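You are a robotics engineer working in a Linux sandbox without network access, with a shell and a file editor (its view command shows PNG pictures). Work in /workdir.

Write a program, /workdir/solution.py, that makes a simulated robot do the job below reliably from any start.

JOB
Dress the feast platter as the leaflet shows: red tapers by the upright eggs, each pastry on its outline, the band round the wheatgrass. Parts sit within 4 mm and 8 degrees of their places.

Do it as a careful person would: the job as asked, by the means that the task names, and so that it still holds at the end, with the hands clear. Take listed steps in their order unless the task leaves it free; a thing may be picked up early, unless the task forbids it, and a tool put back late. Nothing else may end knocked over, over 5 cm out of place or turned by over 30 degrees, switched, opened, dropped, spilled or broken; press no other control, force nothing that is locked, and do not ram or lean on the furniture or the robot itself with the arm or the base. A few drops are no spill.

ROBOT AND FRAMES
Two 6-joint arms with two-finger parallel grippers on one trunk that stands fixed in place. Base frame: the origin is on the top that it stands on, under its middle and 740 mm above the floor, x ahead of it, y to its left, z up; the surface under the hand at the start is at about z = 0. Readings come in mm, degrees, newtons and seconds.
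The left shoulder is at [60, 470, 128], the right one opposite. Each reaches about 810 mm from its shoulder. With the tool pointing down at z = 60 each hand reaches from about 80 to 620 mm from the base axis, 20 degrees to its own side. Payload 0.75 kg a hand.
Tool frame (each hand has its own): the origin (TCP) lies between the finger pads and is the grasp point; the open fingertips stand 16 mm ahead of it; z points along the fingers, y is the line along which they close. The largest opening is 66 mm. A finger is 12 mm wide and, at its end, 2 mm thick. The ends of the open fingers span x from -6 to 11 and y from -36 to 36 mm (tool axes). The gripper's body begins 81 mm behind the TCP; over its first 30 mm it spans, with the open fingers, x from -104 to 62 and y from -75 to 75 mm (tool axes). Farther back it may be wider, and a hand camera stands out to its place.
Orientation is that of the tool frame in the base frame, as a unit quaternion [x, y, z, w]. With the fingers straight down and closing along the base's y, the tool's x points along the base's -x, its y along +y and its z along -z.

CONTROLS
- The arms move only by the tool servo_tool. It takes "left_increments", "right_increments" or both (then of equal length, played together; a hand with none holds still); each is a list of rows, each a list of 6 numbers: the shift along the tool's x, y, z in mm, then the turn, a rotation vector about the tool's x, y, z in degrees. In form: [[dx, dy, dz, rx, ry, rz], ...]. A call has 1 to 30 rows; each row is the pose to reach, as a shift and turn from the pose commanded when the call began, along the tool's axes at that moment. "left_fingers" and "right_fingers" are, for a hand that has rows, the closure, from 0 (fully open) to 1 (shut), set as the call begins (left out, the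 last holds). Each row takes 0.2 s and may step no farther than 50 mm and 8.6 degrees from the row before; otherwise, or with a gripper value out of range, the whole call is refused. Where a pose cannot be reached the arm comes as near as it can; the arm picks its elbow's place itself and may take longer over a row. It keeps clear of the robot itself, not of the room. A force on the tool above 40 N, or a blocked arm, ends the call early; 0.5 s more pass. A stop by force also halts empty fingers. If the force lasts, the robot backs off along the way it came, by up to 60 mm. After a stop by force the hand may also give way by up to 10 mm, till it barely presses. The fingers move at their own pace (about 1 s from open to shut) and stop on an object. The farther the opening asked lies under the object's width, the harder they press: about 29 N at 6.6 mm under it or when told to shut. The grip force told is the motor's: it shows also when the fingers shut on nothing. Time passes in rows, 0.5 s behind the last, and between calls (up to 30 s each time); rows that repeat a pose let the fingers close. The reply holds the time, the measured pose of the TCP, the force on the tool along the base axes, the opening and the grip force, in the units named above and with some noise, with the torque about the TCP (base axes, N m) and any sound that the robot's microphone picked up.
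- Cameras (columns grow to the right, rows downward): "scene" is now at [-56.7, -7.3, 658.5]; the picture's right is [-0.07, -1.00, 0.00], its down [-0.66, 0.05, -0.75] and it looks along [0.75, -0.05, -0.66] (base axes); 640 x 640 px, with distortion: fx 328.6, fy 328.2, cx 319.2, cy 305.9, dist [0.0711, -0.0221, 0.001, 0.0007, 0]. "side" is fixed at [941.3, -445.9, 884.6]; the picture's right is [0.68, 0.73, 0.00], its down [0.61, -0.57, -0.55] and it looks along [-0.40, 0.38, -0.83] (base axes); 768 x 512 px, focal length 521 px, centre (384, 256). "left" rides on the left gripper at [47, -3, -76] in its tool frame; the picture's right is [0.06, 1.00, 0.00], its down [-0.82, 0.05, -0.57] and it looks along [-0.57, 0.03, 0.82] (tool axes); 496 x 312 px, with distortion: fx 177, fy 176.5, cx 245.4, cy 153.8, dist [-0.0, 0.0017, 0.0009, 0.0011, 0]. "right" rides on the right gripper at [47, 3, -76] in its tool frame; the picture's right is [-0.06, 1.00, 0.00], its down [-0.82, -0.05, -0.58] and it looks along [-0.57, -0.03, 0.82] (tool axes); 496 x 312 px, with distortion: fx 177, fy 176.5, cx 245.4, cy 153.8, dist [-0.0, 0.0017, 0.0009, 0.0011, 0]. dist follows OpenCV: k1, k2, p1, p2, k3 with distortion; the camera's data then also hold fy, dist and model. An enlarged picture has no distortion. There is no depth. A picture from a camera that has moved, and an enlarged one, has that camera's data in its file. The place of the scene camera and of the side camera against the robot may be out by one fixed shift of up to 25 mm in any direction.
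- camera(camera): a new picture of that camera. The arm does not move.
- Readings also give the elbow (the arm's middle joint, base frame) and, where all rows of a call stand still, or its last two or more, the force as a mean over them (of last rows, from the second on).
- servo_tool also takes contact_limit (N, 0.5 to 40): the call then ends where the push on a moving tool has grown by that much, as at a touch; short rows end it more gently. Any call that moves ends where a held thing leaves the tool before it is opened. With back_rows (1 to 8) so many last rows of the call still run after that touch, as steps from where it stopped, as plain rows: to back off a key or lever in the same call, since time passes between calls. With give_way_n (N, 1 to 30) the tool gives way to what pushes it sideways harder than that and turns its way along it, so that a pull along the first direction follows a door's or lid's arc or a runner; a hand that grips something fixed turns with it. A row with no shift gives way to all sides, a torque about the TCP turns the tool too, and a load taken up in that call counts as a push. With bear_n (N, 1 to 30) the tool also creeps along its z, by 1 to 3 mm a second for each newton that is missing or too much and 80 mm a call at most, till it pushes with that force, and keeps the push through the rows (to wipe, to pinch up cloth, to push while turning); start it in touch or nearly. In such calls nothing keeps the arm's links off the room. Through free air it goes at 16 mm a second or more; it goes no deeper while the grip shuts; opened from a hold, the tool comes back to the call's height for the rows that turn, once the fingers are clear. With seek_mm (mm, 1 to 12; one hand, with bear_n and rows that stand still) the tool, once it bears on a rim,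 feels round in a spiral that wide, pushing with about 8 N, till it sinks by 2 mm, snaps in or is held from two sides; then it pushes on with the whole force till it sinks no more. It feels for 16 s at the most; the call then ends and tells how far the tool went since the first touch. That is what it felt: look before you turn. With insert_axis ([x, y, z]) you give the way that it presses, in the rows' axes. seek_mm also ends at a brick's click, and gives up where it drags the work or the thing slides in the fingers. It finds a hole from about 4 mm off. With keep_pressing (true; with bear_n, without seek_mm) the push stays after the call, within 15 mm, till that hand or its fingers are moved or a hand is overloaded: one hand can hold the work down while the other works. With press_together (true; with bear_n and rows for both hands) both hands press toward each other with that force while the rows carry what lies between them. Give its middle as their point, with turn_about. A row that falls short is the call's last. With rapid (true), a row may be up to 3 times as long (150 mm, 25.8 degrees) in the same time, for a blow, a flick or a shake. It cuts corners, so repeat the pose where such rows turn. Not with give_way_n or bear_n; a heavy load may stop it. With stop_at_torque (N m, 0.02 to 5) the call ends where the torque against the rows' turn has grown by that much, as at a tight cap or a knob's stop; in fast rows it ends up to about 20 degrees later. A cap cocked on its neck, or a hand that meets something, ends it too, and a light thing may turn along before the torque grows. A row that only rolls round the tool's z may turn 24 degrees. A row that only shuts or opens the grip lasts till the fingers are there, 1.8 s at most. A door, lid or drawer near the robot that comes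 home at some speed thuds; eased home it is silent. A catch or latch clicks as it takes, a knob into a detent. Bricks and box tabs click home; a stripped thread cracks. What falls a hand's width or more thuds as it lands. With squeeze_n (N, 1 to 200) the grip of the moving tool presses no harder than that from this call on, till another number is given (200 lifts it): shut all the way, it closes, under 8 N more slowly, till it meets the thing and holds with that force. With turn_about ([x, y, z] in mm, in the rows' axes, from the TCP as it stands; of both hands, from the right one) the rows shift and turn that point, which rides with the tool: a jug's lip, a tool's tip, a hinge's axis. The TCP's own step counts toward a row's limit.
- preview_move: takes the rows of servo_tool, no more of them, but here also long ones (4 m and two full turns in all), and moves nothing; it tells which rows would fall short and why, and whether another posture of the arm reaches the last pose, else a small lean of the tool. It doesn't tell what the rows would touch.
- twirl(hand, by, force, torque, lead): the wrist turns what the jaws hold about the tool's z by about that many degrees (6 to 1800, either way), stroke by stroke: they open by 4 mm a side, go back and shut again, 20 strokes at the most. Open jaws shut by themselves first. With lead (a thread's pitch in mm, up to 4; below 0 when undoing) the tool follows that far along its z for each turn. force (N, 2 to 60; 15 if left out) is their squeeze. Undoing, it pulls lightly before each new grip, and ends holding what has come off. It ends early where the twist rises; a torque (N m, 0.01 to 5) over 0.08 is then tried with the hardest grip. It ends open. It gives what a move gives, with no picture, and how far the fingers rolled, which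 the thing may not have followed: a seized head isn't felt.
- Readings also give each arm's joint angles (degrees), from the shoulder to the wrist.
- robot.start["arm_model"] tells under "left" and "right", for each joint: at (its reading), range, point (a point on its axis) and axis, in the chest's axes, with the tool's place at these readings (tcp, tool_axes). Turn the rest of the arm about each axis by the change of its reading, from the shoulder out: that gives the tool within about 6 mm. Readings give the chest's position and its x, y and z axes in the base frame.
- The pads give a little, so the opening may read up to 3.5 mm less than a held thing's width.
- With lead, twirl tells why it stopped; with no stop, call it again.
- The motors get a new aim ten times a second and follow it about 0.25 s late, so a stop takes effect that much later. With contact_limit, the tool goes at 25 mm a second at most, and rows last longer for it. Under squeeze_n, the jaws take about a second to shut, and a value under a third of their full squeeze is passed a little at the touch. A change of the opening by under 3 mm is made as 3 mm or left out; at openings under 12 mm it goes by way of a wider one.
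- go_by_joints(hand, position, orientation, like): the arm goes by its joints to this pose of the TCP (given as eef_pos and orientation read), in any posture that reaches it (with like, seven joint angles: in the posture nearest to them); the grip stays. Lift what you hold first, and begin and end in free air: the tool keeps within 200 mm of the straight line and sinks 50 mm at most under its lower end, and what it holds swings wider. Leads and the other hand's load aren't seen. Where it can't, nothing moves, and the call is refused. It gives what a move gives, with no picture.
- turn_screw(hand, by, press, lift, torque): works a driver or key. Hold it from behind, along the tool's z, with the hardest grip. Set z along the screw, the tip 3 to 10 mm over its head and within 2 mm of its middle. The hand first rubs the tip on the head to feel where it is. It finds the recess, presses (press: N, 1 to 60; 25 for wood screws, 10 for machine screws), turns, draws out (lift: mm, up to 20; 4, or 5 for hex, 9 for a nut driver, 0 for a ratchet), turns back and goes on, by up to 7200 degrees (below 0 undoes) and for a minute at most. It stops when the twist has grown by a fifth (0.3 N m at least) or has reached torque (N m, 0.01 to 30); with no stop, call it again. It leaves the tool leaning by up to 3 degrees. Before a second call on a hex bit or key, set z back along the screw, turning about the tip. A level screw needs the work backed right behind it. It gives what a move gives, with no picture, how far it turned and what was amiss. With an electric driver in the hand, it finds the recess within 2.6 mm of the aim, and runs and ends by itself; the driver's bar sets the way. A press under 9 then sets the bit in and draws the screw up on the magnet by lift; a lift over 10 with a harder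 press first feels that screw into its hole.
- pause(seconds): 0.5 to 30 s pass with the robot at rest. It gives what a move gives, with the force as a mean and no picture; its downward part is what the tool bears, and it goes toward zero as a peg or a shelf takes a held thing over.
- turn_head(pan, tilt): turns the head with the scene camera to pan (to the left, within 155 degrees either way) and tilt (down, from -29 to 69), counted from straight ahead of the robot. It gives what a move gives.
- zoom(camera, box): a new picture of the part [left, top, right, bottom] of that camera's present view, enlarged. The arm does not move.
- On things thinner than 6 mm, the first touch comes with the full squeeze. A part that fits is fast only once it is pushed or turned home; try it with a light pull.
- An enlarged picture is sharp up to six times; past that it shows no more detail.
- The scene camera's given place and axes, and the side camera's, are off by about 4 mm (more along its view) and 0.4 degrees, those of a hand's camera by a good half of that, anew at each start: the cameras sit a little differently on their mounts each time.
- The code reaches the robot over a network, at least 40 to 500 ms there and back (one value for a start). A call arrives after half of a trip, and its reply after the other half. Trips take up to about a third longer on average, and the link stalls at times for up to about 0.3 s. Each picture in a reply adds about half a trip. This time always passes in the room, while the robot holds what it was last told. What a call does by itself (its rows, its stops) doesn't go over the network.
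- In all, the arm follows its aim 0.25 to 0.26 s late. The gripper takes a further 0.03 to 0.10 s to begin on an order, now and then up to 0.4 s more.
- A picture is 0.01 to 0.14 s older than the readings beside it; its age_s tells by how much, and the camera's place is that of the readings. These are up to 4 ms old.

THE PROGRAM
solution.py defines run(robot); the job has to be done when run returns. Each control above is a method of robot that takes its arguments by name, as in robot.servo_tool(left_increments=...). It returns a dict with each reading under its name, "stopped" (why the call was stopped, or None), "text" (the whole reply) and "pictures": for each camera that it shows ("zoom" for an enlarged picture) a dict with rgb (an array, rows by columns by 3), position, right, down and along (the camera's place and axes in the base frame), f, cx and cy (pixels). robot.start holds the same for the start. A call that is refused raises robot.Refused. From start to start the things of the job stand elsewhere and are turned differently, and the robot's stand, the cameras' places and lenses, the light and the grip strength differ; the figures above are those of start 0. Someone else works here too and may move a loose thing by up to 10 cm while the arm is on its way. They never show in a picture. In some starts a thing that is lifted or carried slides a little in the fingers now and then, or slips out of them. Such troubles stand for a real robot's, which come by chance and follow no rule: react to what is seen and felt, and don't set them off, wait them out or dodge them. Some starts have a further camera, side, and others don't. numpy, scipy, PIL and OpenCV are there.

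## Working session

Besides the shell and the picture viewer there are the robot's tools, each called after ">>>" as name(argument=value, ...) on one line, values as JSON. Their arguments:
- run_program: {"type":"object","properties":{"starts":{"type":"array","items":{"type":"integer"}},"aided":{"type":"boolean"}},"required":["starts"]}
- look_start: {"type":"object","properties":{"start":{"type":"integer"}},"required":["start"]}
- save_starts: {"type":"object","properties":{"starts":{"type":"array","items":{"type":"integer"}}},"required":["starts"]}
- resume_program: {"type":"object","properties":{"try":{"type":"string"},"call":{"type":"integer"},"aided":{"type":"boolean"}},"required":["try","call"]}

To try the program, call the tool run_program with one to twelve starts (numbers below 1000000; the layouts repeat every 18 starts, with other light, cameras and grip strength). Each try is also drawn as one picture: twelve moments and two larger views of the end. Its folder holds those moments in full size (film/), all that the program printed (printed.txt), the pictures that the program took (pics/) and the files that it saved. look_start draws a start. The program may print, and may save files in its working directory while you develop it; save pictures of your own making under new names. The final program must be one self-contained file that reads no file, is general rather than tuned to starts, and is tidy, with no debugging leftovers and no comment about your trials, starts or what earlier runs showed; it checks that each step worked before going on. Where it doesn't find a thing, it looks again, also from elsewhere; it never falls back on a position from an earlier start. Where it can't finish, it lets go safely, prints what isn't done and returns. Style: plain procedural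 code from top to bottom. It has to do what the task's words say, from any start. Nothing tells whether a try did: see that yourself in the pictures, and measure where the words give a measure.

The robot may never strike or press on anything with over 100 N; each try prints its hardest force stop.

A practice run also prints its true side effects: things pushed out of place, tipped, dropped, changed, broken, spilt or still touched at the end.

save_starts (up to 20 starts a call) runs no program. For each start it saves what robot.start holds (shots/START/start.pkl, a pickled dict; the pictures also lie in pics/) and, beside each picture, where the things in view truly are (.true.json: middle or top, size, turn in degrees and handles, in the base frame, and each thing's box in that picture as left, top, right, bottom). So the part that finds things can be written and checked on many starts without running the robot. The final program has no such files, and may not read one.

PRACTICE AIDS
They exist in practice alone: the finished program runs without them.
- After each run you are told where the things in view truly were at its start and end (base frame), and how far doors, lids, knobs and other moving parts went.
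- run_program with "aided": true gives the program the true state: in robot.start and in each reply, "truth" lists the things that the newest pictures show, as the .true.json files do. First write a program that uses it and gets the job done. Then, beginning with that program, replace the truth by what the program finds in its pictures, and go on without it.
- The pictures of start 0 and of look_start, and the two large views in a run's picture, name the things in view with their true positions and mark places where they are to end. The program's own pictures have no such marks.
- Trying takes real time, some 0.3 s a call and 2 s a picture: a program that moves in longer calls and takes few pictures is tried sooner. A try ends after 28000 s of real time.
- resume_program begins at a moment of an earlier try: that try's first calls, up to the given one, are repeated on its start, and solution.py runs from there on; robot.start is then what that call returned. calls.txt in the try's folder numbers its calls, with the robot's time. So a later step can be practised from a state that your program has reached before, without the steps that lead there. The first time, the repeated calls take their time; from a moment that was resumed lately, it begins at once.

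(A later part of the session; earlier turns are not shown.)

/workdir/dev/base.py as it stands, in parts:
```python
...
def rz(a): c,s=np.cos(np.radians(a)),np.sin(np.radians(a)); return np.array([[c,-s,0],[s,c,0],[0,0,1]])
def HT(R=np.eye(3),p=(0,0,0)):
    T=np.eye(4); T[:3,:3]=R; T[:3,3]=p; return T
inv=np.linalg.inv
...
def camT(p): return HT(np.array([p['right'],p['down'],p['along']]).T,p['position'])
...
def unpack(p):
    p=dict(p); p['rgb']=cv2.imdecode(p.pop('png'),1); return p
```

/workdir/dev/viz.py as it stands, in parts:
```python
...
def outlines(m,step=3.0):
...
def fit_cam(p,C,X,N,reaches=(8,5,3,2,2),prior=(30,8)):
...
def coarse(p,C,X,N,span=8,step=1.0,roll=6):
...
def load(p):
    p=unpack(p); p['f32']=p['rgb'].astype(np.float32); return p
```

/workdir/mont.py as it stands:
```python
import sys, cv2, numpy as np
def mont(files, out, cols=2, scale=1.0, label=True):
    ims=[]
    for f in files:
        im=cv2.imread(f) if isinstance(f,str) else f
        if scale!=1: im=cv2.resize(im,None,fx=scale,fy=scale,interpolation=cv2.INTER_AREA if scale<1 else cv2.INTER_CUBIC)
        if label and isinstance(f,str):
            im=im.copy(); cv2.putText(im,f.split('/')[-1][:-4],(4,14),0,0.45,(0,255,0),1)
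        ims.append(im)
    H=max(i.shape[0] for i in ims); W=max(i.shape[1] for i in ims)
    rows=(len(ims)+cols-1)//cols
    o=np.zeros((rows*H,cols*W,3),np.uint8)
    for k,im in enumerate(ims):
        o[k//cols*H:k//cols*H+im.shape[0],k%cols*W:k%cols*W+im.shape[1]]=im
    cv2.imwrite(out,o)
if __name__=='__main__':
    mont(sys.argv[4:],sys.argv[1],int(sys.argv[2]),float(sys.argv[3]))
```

View /workdir/pics/m.png

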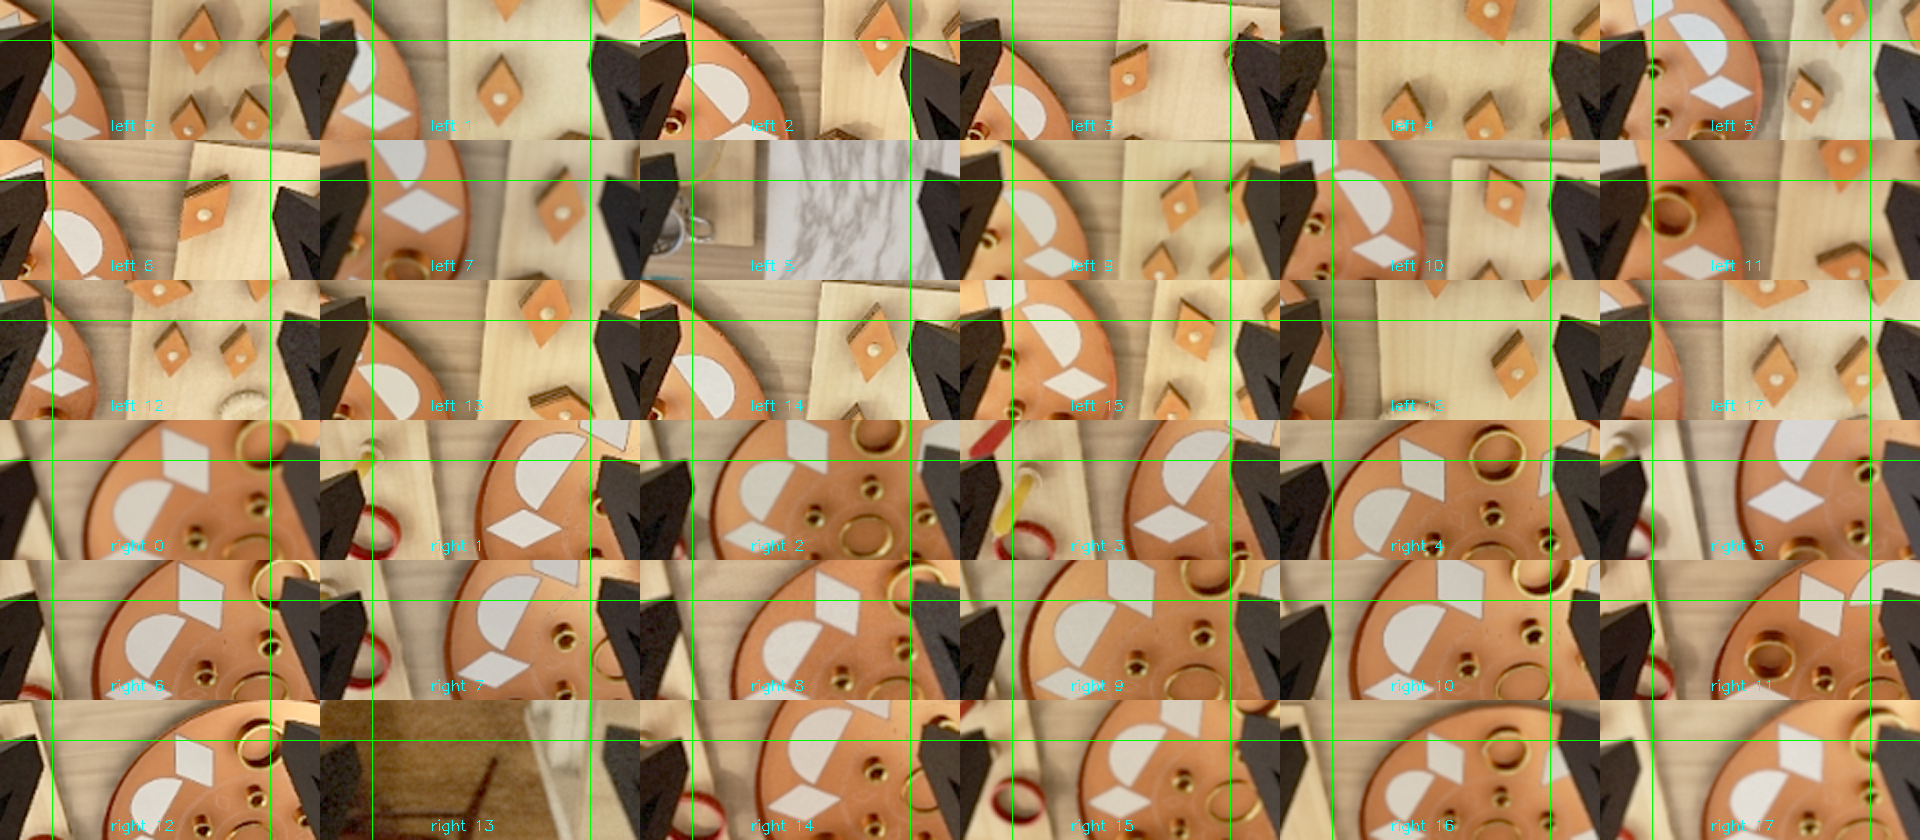

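```bash
cd /workdir
cat > /tmp/h.py <<'EOF'
import sys; sys.path[:0]=['dev','.']
from viz import *
from mont import mont
ims=[]
for s,c,box in ((2,'side',(110,20,400,290)),(2,'scene',(150,340,470,480)),(3,'side',(380,40,670,330)),(3,'scene',(150,280,470,420))):
    im=cv2.imread(f'shots/{s}/pics/000_{c}.png')[box[1]:box[3],box[0]:box[2]]
    im=cv2.resize(im,None,fx=2.5,fy=2.5,interpolation=cv2.INTER_CUBIC)
    for x in range((box[0]+19)//20*20,box[2],20): cv2.line(im,(int((x-box[0])*2.5),0),(int((x-box[0])*2.5),8),(0,255,0)); cv2.putText(im,str(x),(int((x-box[0])*2.5)-10,20),0,0.35,(0,255,0))
    for y in range((box[1]+19)//20*20,box[3],20): cv2.line(im,(0,int((y-box[1])*2.5)),(8,int((y-box[1])*2.5)),(0,255,0)); cv2.putText(im,str(y),(10,int((y-box[1])*2.5)+3),0,0.35,(0,255,0))
    ims.append(im)
mont([ims[0],ims[2]],'pics/m.png',2); mont([ims[1],ims[3]],'pics/m2.png',2)
a=cv2.imread('pics/m.png');b=cv2.imread('pics/m2.png'); o=np.zeros((a.shape[0]+b.shape[0],1600,3),np.uint8); o[:a.shape[0],:a.shape[1]]=a; o[a.shape[0]:]=b; cv2.imwrite('pics/m.png',o); print(a.shape,b.shape)
EOF
python3 /tmp/h.py
```

```text
(725, 1450, 3) (350, 1600, 3)
```

View /workdir/pics/m.png

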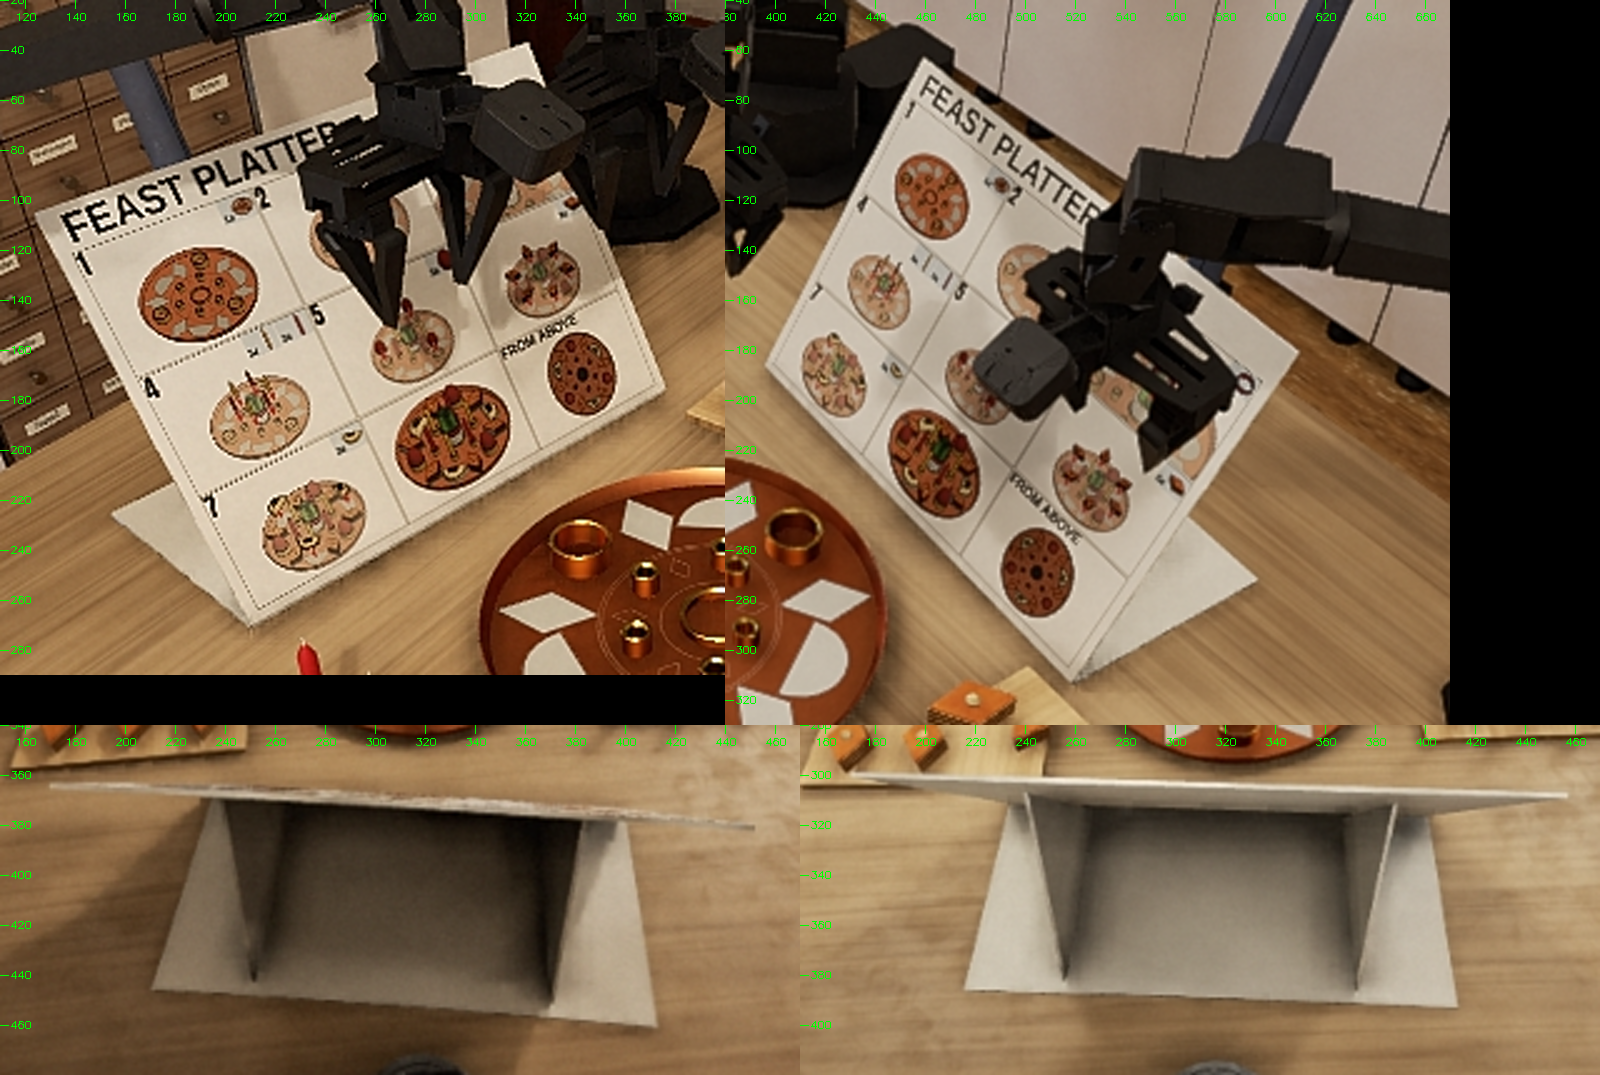

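```bash
cd /workdir; cat > /tmp/h.py <<'EOF'
import sys; sys.path[:0]=['dev','.']
from viz import *
np.set_printoptions(precision=1,suppress=True,linewidth=190)
m=np.array([87.57,160.43,22.14,107.38,37.88,39.62]); X,N,I=outlines(m,2.0); X=X*122/124
cams={}
for S,yaw in ((2,0),(3,0),(7,3)):
    d=pickle.load(open(f'runs/003_start{S}/data.pkl','rb'))
    F=HT(rz(yaw),np.r_[d['truth'][0]['centre'][:2],4])
    for c,i in (('scene',0),('side',9)):
        p=load(d['fixed'][i][1]); C=inv(F)@camT(p); C=coarse(p,C,X,N,3,0.25,0); C,n,rms,H=fit_cam(p,C,X,N,(16,10,6,3,2,2)); cams[S,c]=F@C
        print(S,c,(F@C)[:3,3]-p['position'],np.round(Rot.from_matrix((F@C)[:3,:3]@camT(p)[:3,:3].T).as_rotvec(degrees=True),2))
pickle.dump(cams,open('/tmp/cams.pkl','wb'))
def ray(S,c,u):
    p=pickle.load(open(f'shots/{S}/start.pkl','rb'))['pictures'][c]
    k=np.array([[p['f'],0,p['cx']],[0,p.get('fy',p['f']),p['cy']],[0,0,1]])
    x=cv2.undistortPoints(np.array([[u]],float),k,p.get('dist',np.zeros(5)))[0,0]
    C=cams[S,c]; return C[:3,3],C[:3,:3]@np.r_[x,1]
def onz(r,z): return r[0]+r[1]*(z-r[0][2])/r[1][2]
def tri(a,b):
    t=np.linalg.lstsq(np.c_[a[1],-b[1]],b[0]-a[0],rcond=None)[0]; return (a[0]+a[1]*t[0]+b[0]+b[1]*t[1])/2
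s2=lambda x,y:ray(2,'side',(110+x/2.5,20+y/2.5)); s3=lambda x,y:ray(3,'side',(380+(x-725)/2.5,40+y/2.5))
c2=lambda x,y:ray(2,'scene',(150+x/2.5,340+(y-725)/2.5)); c3=lambda x,y:ray(3,'scene',(150+(x-800)/2.5,280+(y-725)/2.5))
print('2 top',tri(s2(36,213),c2(754,829)),tri(s2(529,43),c2(50,786)),'foot',onz(s2(252,626),2),onz(s2(665,388),2),'rear',onz(c2(657,1026),2),onz(c2(152,989),2),onz(s2(111,516),2))
print('3 top',tri(s3(923,58),c3(1568,795)),tri(s3(1299,352),c3(852,774)),'foot',onz(s3(765,369),2),onz(s3(1072,681),2),'rear',onz(c3(1457,1007),2),onz(c3(965,990),2),onz(s3(1257,580),2))
EOF
python3 /tmp/h.py
```

```text
2 scene [ -6.1  11.  -10.6] [ 0.2 -0.1 -0.2]
2 side [ -0.4  11.2 -10.4] [-0.1 -0.1 -0.1]
3 scene [-16.8   2.  -14.7] [-0.1 -0.2  0.3]
3 side [-15.4   2.  -15.9] [-0.1 -0.1  0.1]
7 scene [  6.9   4.6 -14.3] [ 0.1 -0.2 -0.1]
7 side [ 8.9  1.5 -9.3] [-0.2 -0.1 -0.2]
2 top [ 101.4 -202.6  262.9] [168.6 211.6 262.5] foot [ 249.8 -226.7    2. ] [314.3 189.5   2. ] rear [  61.8 -197.     2. ] [127.  216.8   2. ] [  64.1 -199.5    2. ]
3 top [ 137.8 -213.5  263.3] [169.  205.6 263.4] foot [ 289.6 -221.9    2. ] [316.9 192.6   2. ] rear [  96.4 -209.1    2. ] [128.1 207.8   2. ] [129.3 208.7   2. ]
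```

```bash
cd /workdir && ls -la . dev && cat dev/base.py
```

```text
.:
total 44
drwxr-xr-x  7 agent agent 4096 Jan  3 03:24 .
drwxr-xr-x 22 root  root  4096 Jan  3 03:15 ..
drwxr-xr-x  2 agent agent 4096 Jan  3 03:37 dev
-rw-r--r--  1 agent agent  812 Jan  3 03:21 mont.py
drwxr-xr-x  2 agent agent 4096 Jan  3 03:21 pics
drwxr-xr-x  6 agent agent 4096 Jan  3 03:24 runs
drwxr-xr-x 20 agent agent 4096 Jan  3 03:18 shots
-rw-r--r--  1 agent agent 5669 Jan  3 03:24 solution.py
drwxr-xr-x  3 agent agent 4096 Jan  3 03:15 start0

dev:
total 28
drwxr-xr-x 2 agent agent 4096 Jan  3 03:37 .
drwxr-xr-x 7 agent agent 4096 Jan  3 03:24 ..
-rw-r--r-- 1 agent agent 2994 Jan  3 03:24 base.py
-rw-r--r-- 1 agent agent 2675 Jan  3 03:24 collect1.py
-rw-r--r-- 1 agent agent 2672 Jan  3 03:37 errfit.py
-rw-r--r-- 1 agent agent 4221 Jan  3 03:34 viz.py
import numpy as np, time, pickle, cv2
from scipy.spatial.transform import Rotation as Rot
SH={'left':np.array([60.,470,128.1]),'right':np.array([60.,-470,128.1])}
SG={'left':-1.0,'right':1.0}
def rx(a): c,s=np.cos(np.radians(a)),np.sin(np.radians(a)); return np.array([[1,0,0],[0,c,-s],[0,s,c]])
def ry(a): c,s=np.cos(np.radians(a)),np.sin(np.radians(a)); return np.array([[c,0,s],[0,1,0],[-s,0,c]])
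def rz(a): c,s=np.cos(np.radians(a)),np.sin(np.radians(a)); return np.array([[c,-s,0],[s,c,0],[0,0,1]])
def HT(R=np.eye(3),p=(0,0,0)):
    T=np.eye(4); T[:3,:3]=R; T[:3,3]=p; return T
inv=np.linalg.inv
def pose(r,h): return HT(Rot.from_quat(r[h+'_orientation']).as_matrix(),r[h+'_eef_pos'])
def joints(r,h): return np.delete(np.array(r[h+'_joint angles'],float),2)
def fk(h,q,frames=False):
    s=SG[h]
    T1=HT(rz(s*q[0]),SH[h]); T2=T1@HT(ry(q[1])); T3=T2@HT(ry(q[2]),(60,0,300))
    T4=T3@HT(rz(s*q[3]),(0,0,200)); T5=T4@HT(ry(q[4]),(0,0,100)); T6=T5@HT(rz(s*q[5]),(0,0,199.7))
    return (T1,T2,T3,T4,T5,T6) if frames else T6
def ik(h,T):
    s=SG[h]; w=T[:3,3]-199.7*T[:3,2]-SH[h]
    az=np.degrees(np.arctan2(w[1],w[0])); r=np.hypot(w[0],w[1]); d=np.linalg.norm(w); a=np.hypot(60,300); b=300
    if d>a+b-0.01: return None
    bend=np.degrees(np.arccos((d*d-a*a-b*b)/(2*a*b))); off=np.degrees(np.arctan2(60,300))
    up=np.degrees(np.arctan2(r,w[2])-np.arccos((d*d+a*a-b*b)/(2*a*d)))
    q2=up-off; q3=bend+off
    M=(rz(az)@ry(q2+q3)).T@T[:3,:3]
    q5=np.degrees(np.arccos(np.clip(M[2,2],-1,1))); q4=np.degrees(np.arctan2(M[1,2],M[0,2])); q6=np.degrees(np.arctan2(M[2,1],-M[2,0]))
    return np.array([s*az,q2,q3,s*q4,q5,s*q6])
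def vec(D): return np.r_[D[:3,3],Rot.from_matrix(D[:3,:3]).as_rotvec(degrees=True)]
def unvec(v): return HT(Rot.from_rotvec(v[3:],degrees=True).as_matrix(),v[:3])
def mk(p,yaw=0,tilt=0,az=0):
    return HT(rz(az)@ry(-tilt)@rz(-az)@rz(yaw)@np.diag([-1.,1,-1]),p)
CMD={}
def move(robot,h,Ts,step=30,ang=7,hold=2,**kw):
    if isinstance(Ts,np.ndarray): Ts=[Ts]
    path=[]; A=CMD[h]
    for B in Ts:
        v=vec(inv(A)@B); n=int(max(np.ceil(np.linalg.norm(v[:3])/step),np.ceil(np.linalg.norm(v[3:])/ang),1))
        path+=[A@unvec(v*k/n) for k in range(1,n+1)]; A=B
    path+=[A]*hold
    while path:
        part,path=path[:30],path[30:]
        r=robot.servo_tool(**{h+'_increments':[list(map(float,vec(inv(CMD[h])@P))) for P in part]},**kw)
        CMD[h]=part[-1]
        if r['stopped']: print('STOPPED',r['stopped']); break
    return r
def gbj(robot,h,T):
    r=robot.go_by_joints(hand=h,position=list(map(float,T[:3,3])),orientation=list(map(float,Rot.from_matrix(T[:3,:3]).as_quat())))
    CMD[h]=T.copy(); return r
def strip(r): return {k:v for k,v in r.items() if k not in('text','pictures','truth')}
def camT(p): return HT(np.array([p['right'],p['down'],p['along']]).T,p['position'])
def pack(p):
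    p=dict(p); p['png']=cv2.imencode('.png',p.pop('rgb'))[1]; return p
def unpack(p):
    p=dict(p); p['rgb']=cv2.imdecode(p.pop('png'),1); return p
```

```bash
cd /workdir && cat dev/viz.py && cat dev/errfit.py && cat dev/collect1.py
```

```text
from base import *
def K(p): return np.array([[p['f'],0,p['cx']],[0,p['f'],p['cy']],[0,0,1.]])
def project(p,C,X):
    c=(np.asarray(X,float)-C[:3,3])@C[:3,:3]
    return c[...,:2]/c[...,2:]*p['f']+[p['cx'],p['cy']]
def rectify(p,C,F,half,res):
    n=int(2*half/res); g=(np.arange(n)+0.5)*res-half
    X=np.stack([np.tile(g,(n,1)),np.tile(-g[:,None],(1,n)),np.zeros((n,n))],-1)@F[:3,:3].T+F[:3,3]
    u=project(p,C,X).astype(np.float32)-0.5
    return cv2.remap(p['rgb'],u[...,0],u[...,1],cv2.INTER_CUBIC)
def sample(img,uv):
    sh=uv.shape[:-1]; u=(uv.reshape(-1,2)-0.5).astype(np.float32); n=len(u); pad=(-n)%1000
    u=np.vstack([u,np.zeros((pad,2),np.float32)]).reshape(-1,1000,2)
    o=cv2.remap(img,u[...,0],u[...,1],cv2.INTER_LINEAR,borderMode=cv2.BORDER_CONSTANT,borderValue=np.nan)
    return o.reshape((n+pad,)+img.shape[2:])[:n].reshape(sh+img.shape[2:])
def polygon_edge(V,step):
    P=[];N=[]
    for a,b in zip(V,np.roll(V,-1,0)):
        L=np.linalg.norm(b-a); n=max(1,int(L/step)); t=(b-a)/L
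        for k in range(n): P.append(a+(b-a)*(k+.5)/n); N.append([t[1],-t[0]])
    return np.array(P),np.array(N)
def outlines(m,step=3.0):
    P=[];N=[];I=[]
    dia=np.array([[m[0],0],[(m[0]+m[1])/2,-m[2]],[m[1],0],[(m[0]+m[1])/2,m[2]]])
    a=np.radians(np.linspace(-90,90,25)); moon=np.c_[m[3]+m[5]*np.cos(a),m[4]*np.sin(a)]
    for i,(V,ang) in enumerate([(dia,30+60*k) for k in range(6)]+[(moon,120*k) for k in range(3)]):
        p,n=polygon_edge(V,step); R=rz(ang)[:2,:2]
        P.append(p@R.T);N.append(n@R.T);I+=[i]*len(p)
    P=np.vstack(P);N=np.vstack(N)
    return np.c_[P,np.zeros(len(P))],np.c_[N,np.zeros(len(P))],np.array(I)
def find_edges(p,C,X,N,reach):
    u=project(p,C,X); t=np.cross([0,0,1],N)
    tu=project(p,C,X+t*0.5)-u; n=np.c_[tu[:,1],-tu[:,0]]; n/=np.linalg.norm(n,axis=1)[:,None]
    n*=np.sign(np.sum(n*(project(p,C,X+N*.5)-u),1))[:,None]
    s=np.arange(-reach-2,reach+2.01,0.5)
    v=sample(p['f32'],u[:,None]+n[:,None]*s[:,None])
    b=v[...,2]; g=b[:,:-4]*0
    g=b[:,1:-3]-b[:,3:-1]
    ins=v[:,:-4]; out=v[:,4:]
    ok=(ins[...,2]>0.55*ins[...,0])&(ins[...,2]>60)&(out[...,0]>45)
    g=np.nan_to_num(g); k=np.argmax(np.where(ok,g,0)[:,1:-1],1)+1; i=np.arange(len(k))
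    a,b_,c=g[i,k-1],g[i,k],g[i,k+1]
    off=s[k+2]+0.5*np.clip(0.5*(a-c)/np.minimum(a-2*b_+c,-1e-3),-1,1)
    good=(b_>15)&ok[i,k]&(((X-C[:3,3])@C[:3,2])>20)
    return u+n*off[:,None],n,good
def fit_cam(p,C,X,N,reaches=(8,5,3,2,2),prior=(30,8)):
    C0=C.copy()
    for reach in reaches:
        m,n,good=find_edges(p,C,X,N,reach); m,n,Xg=m[good],n[good],X[good]
        if len(m)<15: return C,0,9,None
        for it in range(3):
            f=lambda v:np.sum((project(p,C@unvec(v),Xg)-m)*n,1)
            r=f(np.zeros(6)); J=np.array([(f(e*1e-3)-r)/1e-3 for e in np.eye(6)]).T
            w=1/(1+(r/(0.25*reach))**2)**2/0.3**2
            Pm=np.diag(1/np.repeat(prior,3)**2.)
            H=J.T@(J*w[:,None])+Pm
            C=C@unvec(-np.linalg.solve(H,J.T@(w*r)+Pm@vec(inv(C0)@C)))
    inl=np.abs(r)<0.8
    return C,inl.sum(),np.sqrt(np.mean(r[inl]**2)),H
def whiteness(p):
    f=p['f32']; ratio=f[...,2]/(f[...,0]+5)
    return cv2.GaussianBlur(np.where(f[...,0]<45,0,np.where(ratio>0.68,1.0,np.where(ratio<0.36,-1.0,0))).astype(np.float32),(0,0),1.0)
def coarse(p,C,X,N,span=8,step=1.0,roll=6):
    W=whiteness(p); best=(-1e9,C)
    ins=(X-N*5-C[:3,3])@C[:3,:3]; out=(X+N*4-C[:3,3])@C[:3,:3]
    g=np.array([(a,b,c) for a in np.arange(-span,span+.01,step) for b in np.arange(-span,span+.01,step) for c in np.arange(-roll,roll+.01,2)])
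    R=Rot.from_rotvec(g,degrees=True).as_matrix()
    def sc(A):
        c=A[::2]@R; u=c[...,:2]/np.maximum(c[...,2:],1)*p['f']+[p['cx'],p['cy']]
        return np.nan_to_num(sample(W,u))
    s=(sc(ins)-sc(out)).sum(1); k=s.argmax()
    return C@HT(R[k])
def draw(p,C,X,col=(0,255,0),scale=2,im=None):
    if im is None: im=cv2.resize(p['rgb'][...,::-1],None,fx=scale,fy=scale,interpolation=cv2.INTER_CUBIC)
    X=np.asarray(X); X=X[(X-C[:3,3])@C[:3,2]>5]
    for u in project(p,C,X)*scale:
        if 0<=u[0]<im.shape[1] and 0<=u[1]<im.shape[0]: im[int(u[1]),int(u[0])]=col
    return im
def load(p):
    p=unpack(p); p['f32']=p['rgb'].astype(np.float32); return p
from viz import *
np.set_printoptions(precision=2,suppress=True,linewidth=190)
def axes(h,q):
    Fr=fk(h,q,True)
    return Fr,[Fr[0][:3,2]*SG[h],Fr[1][:3,1],Fr[2][:3,1],Fr[3][:3,2]*SG[h],Fr[4][:3,1],Fr[5][:3,2]*SG[h]]
def torques(h,q):
    Fr,ax=axes(h,q)
    com=[(1,(20,0,206),0.80),(2,(0,0,105),0.32),(3,(0,0,51),0.41),(4,(0,0,47),0.115),(5,(-15,0,-140),0.75)]
    t=np.zeros(6)
    for k,c,m in com:
        x=(Fr[k]@np.r_[c,1])[:3]
        for j in range(k+1): t[j]+=np.cross(x-Fr[j][:3,3],[0,0,-9.81*m])@ax[j]/1000
    return t
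def twist(C,axis,point): return np.r_[C[:3,:3].T@np.cross(axis,C[:3,3]-point)*np.pi/180,C[:3,:3].T@axis]
def fitm(h,L,terms,P0,show=False,tag=''):
    Q=[ik(h,l['T']) for l in L]; tq=[torques(h,q) for q in Q]; qm=np.mean(Q,0)
    dirs=[np.zeros(6)]
    for a,b in zip(Q[:-1],Q[1:]): dirs.append(np.where(np.abs(b-a)>0.5,np.sign(b-a),dirs[-1]))
    W=[np.linalg.cholesky(inv(inv(l['H'])*4+np.diag([.1]*3+[.03]*3)**2)).T for l in L]
    feats=[np.array([np.ones(6),t,dr,np.tanh(t/0.02),(q-qm)/100,np.sin(np.radians(q)),np.cos(np.radians(q))]) for q,t,dr in zip(Q,tq,dirs)]
    names=['dq','grav','dir','sgn','gain','sin','cos']
    sig=np.r_[np.repeat([3 if n in terms+['dq'] else 1e-5 for n in names],6),[2,2,1,1e-3,1e-3,.6] if 'base' not in terms else [9,9,9,2,2,2],[5,5,5,4,4,4] if 'tool' in terms else [1e-3]*6,0.05 if 'scale' in terms else 1e-6]
    v=np.zeros(len(sig))
    for it in range(8):
        A=[];b=[];E=[]
        for l,q,f,w in zip(L,Q,feats,W):
            qq=q+(v[:42].reshape(7,6)*f).sum(0); Fr,ax=axes(h,qq); T=Fr[5]@unvec(v[48:54])
            C=HT(p=P0)@unvec(v[42:48])@HT(p=-P0)@T@l['CT']; d=C[:3,3]-P0; C[:3,3]=P0+d*(1+v[54])
            e=vec(inv(l['C'])@C)
            Jq=np.array([twist(C,ax[j],Fr[j][:3,3]) for j in range(6)]).T
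            J=np.hstack([Jq*ff for ff in f]+[np.vstack([C[:3,:3].T,np.zeros((3,3))]),np.array([twist(C,a,P0) for a in np.eye(3)]).T,np.vstack([C[:3,:3].T@T[:3,:3],np.zeros((3,3))]),np.array([twist(C,a,T[:3,3]) for a in T[:3,:3].T]).T,np.r_[C[:3,:3].T@d,0,0,0][:,None]])
            k=1 if it<2 else 1/np.sqrt(1+np.sum((w@e)**2)/30)
            if it<2 and np.abs(e[:3]).max()>35: k=.01
            A.append(k*w@J); b.append(k*w@e); E.append(vec(l['CT']@unvec(e)@inv(l['CT'])))
        A=np.vstack(A+[np.diag(1/sig)]); b=np.r_[np.concatenate(b),v/sig]
        v=v-np.linalg.lstsq(A*sig,b,rcond=None)[0]*sig
    print(tag,h,terms,'cost %.0f'%(b@b),'rms tcp',1.48*np.median(np.abs(E),0))
    if show: print('   ',*[f'{n} {v[6*i:6*i+6]}' for i,n in enumerate(names) if n in terms+['dq']],'\n    base',v[42:48],'tool',v[48:54],'scale %.4f'%v[54])
    return v,np.array(E),np.array(Q)
def run(robot):
    r=robot.start; rng=np.random.default_rng(1)
    P=np.array([t['centre'] for t in r['truth'] if 'platter' in t['name']][0]); P[2]=4
    out={'start':strip(r),'truth':r['truth'],'shots':[],'fixed':[],'startpics':{k:pack(v) for k,v in r['pictures'].items()}}
    CT={h:inv(pose(r,h))@camT(r['pictures'][h]) for h in SH}
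    for h in SH: CMD[h]=pose(r,h)
    park={h:mk([260,520*-SG[h],260]) for h in SH}
    for h in SH:
        move(robot,h,[HT(CMD[h][:3,:3],CMD[h][:3,3]+[20,0,40]),park[h]]); gbj(robot,h,park[h])
    def proj(p,X):
        c=inv(camT(p))@np.r_[X,1]; return np.array([c[0]/c[2]*p['f']+p['cx'],c[1]/c[2]*p['f']+p['cy']])
    for cam in ('scene','side'):
        if cam not in r['pictures']: continue
        p=r['pictures'][cam]
        for X,s in ((P,200),(P+[60,60,0],120),(P+[-60,60,0],120),(P+[60,-60,0],120),(P+[-60,-60,0],120),(P+[0,320,0],220),(P+[0,-320,30],220),(P+[110,320,0],130),(P+[110,-320,30],130)):
            u=proj(p,X); w=s*p['f']/np.linalg.norm(X-p['position'])*1.05; hh=w*p['rgb'].shape[0]/p['rgb'].shape[1]
            b=[max(0,u[0]-w),max(0,u[1]-hh),min(p['rgb'].shape[1],u[0]+w),min(p['rgb'].shape[0],u[1]+hh)]
            try: out['fixed'].append((cam,pack(robot.zoom(camera=cam,box=[int(v) for v in b])['pictures']['zoom'])))
            except robot.Refused as e: print(e)
    for h in SH:
        move(robot,h,mk([400,150*-SG[h],240]))
        n=0
        while n<45:
            az0=SG[h]*40
            T=mk([rng.uniform(370,560),-SG[h]*rng.uniform(-60,250),rng.uniform(90,230)],az0+rng.uniform(-100,100),rng.uniform(0,40),az0+rng.uniform(-120,120))
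            if abs(T[1,3]-P[1])>120 and T[2,3]<160: continue
            q=ik(h,T)
            if q is None or q[2]<28 or q[1]>66 or not 25<q[4]<115 or abs(q[3])>80 or abs(q[5])>150: continue
            c=inv(T@CT[h])@np.r_[P,1]
            if c[2]<0 or abs(c[0]/c[2])>0.4 or not -0.7<c[1]/c[2]<0.15: continue
            if (T@[0,0,-150,1])[0]<340: continue
            n+=1
            up=lambda A:HT(A[:3,:3],np.r_[A[:2,3],max(A[2,3],150)])
            rr=move(robot,h,T,hold=3)
            pic=robot.zoom(camera=h,box=[0,0,496,312])['pictures']['zoom']
            out['shots'].append(dict(h=h,cmd=T,r=strip(rr),pic=pack(pic)))
            if n%9==0:
                for k in range(3):
                    T=HT(np.eye(3),rng.normal(0,3,3))@T
                    rr=move(robot,h,T,hold=3)
                    pic=robot.zoom(camera=h,box=[0,0,496,312])['pictures']['zoom']
                    out['shots'].append(dict(h=h,cmd=T,r=strip(rr),pic=pack(pic)))
        move(robot,h,[mk([400,150*-SG[h],240]),park[h]])
    pickle.dump(out,open('data.pkl','wb'))
```

View /workdir/start0/pics/000_scene.png

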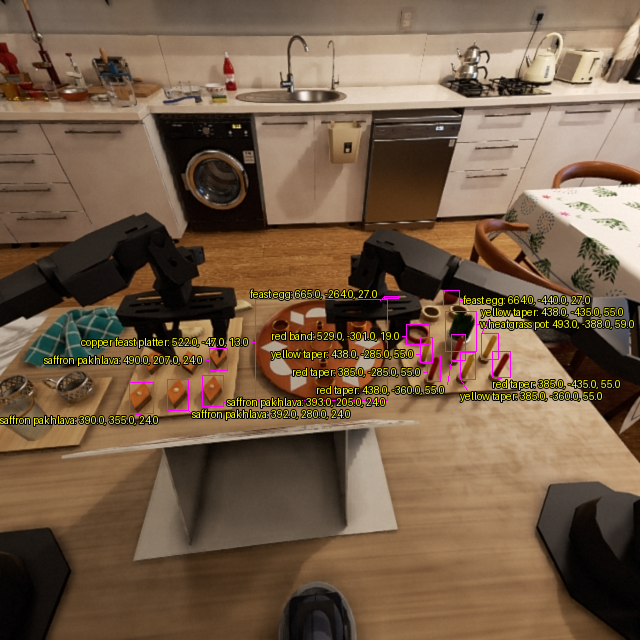

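View /workdir/start0/pics/000_side.png

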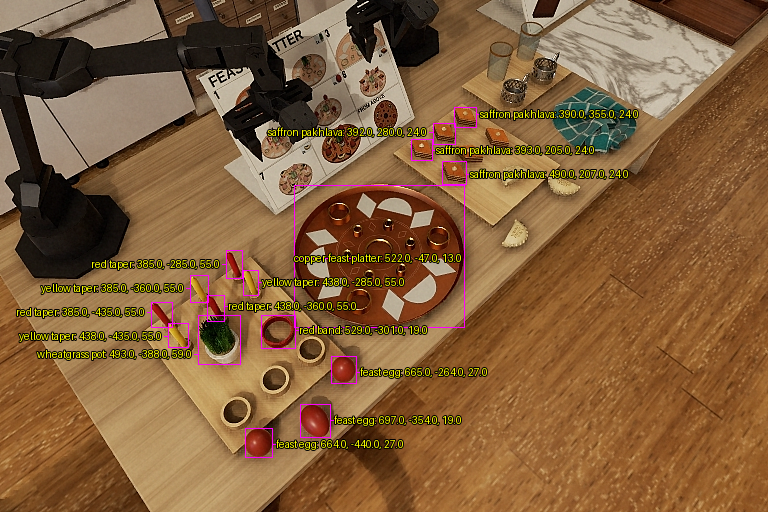

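```bash
cd /workdir && cat mont.py && cat > /tmp/a.py <<'E'
import sys; sys.path[:0]=['/workdir/dev','/workdir']
from viz import *
from mont import mont
ims=[]
for s in (2,3,7):
    d=pickle.load(open(f'/workdir/runs/003_start{s}/data.pkl','rb'))
    for i in (5,6):
        p=unpack(d['fixed'][i][1]); ims.append(p['rgb'][...,::-1])
print(d['shots'][0]['r'])
im=np.vstack([np.hstack(ims[0::2]),np.hstack(ims[1::2])])
cv2.imwrite('/workdir/pics/a.png',im)
E
python3 /tmp/a.py
```

```text
import sys, cv2, numpy as np
def mont(files, out, cols=2, scale=1.0, label=True):
    ims=[]
    for f in files:
        im=cv2.imread(f) if isinstance(f,str) else f
        if scale!=1: im=cv2.resize(im,None,fx=scale,fy=scale,interpolation=cv2.INTER_AREA if scale<1 else cv2.INTER_CUBIC)
        if label and isinstance(f,str):
            im=im.copy(); cv2.putText(im,f.split('/')[-1][:-4],(4,14),0,0.45,(0,255,0),1)
        ims.append(im)
    H=max(i.shape[0] for i in ims); W=max(i.shape[1] for i in ims)
    rows=(len(ims)+cols-1)//cols
    o=np.zeros((rows*H,cols*W,3),np.uint8)
    for k,im in enumerate(ims):
        o[k//cols*H:k//cols*H+im.shape[0],k%cols*W:k%cols*W+im.shape[1]]=im
    cv2.imwrite(out,o)
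if __name__=='__main__':
    mont(sys.argv[4:],sys.argv[1],int(sys.argv[2]),float(sys.argv[3]))
{'stopped': None, 'time': 25.9, 'left_eef_pos': [525.0, 70.6, 155.2], 'left_orientation': [0.894, 0.374, 0.15, 0.195], 'left_contact_force': [-9.5, 7.7, -2.0], 'left_mean force': [-9.19, 8.65, -1.77], 'left_wrist_torque': [0.11, 0.22, -0.03], 'left_finger_gap': 66.0, 'left_finger_force': 0.0, 'left_joint angles': [42.7, 34.7, 0.0, 57.3, -7.1, 60.3, -90.0], 'left_elbow': [222.1, 321.2, 340.9], 'right_eef_pos': [261.3, -520.2, 258.8], 'right_orientation': [0.0, 1.0, 0.001, -0.002], 'right_contact_force': [3.1, -1.0, 3.3], 'right_mean force': [2.45, -1.18, 3.31], 'right_wrist_torque': [0.04, -0.14, 0.04], 'right_finger_gap': 66.0, 'right_finger_force': 0.1, 'right_joint angles': [-14.1, -28.2, 0.0, 110.9, 0.1, 97.5, -14.1], 'right_elbow': [-26.0, -448.1, 420.9], "left joints allow a turn about the tool's z of": [80.0, -260.0], 'chest position': [-0.1, 0.0, 128.0], 'chest axes': [[1.0, 0.0, 0.0], [0.0, 1.0, 0.0], [0.0, 0.0, 1.0]], 'head pan, tilt': [0.3, 50.4]}
```

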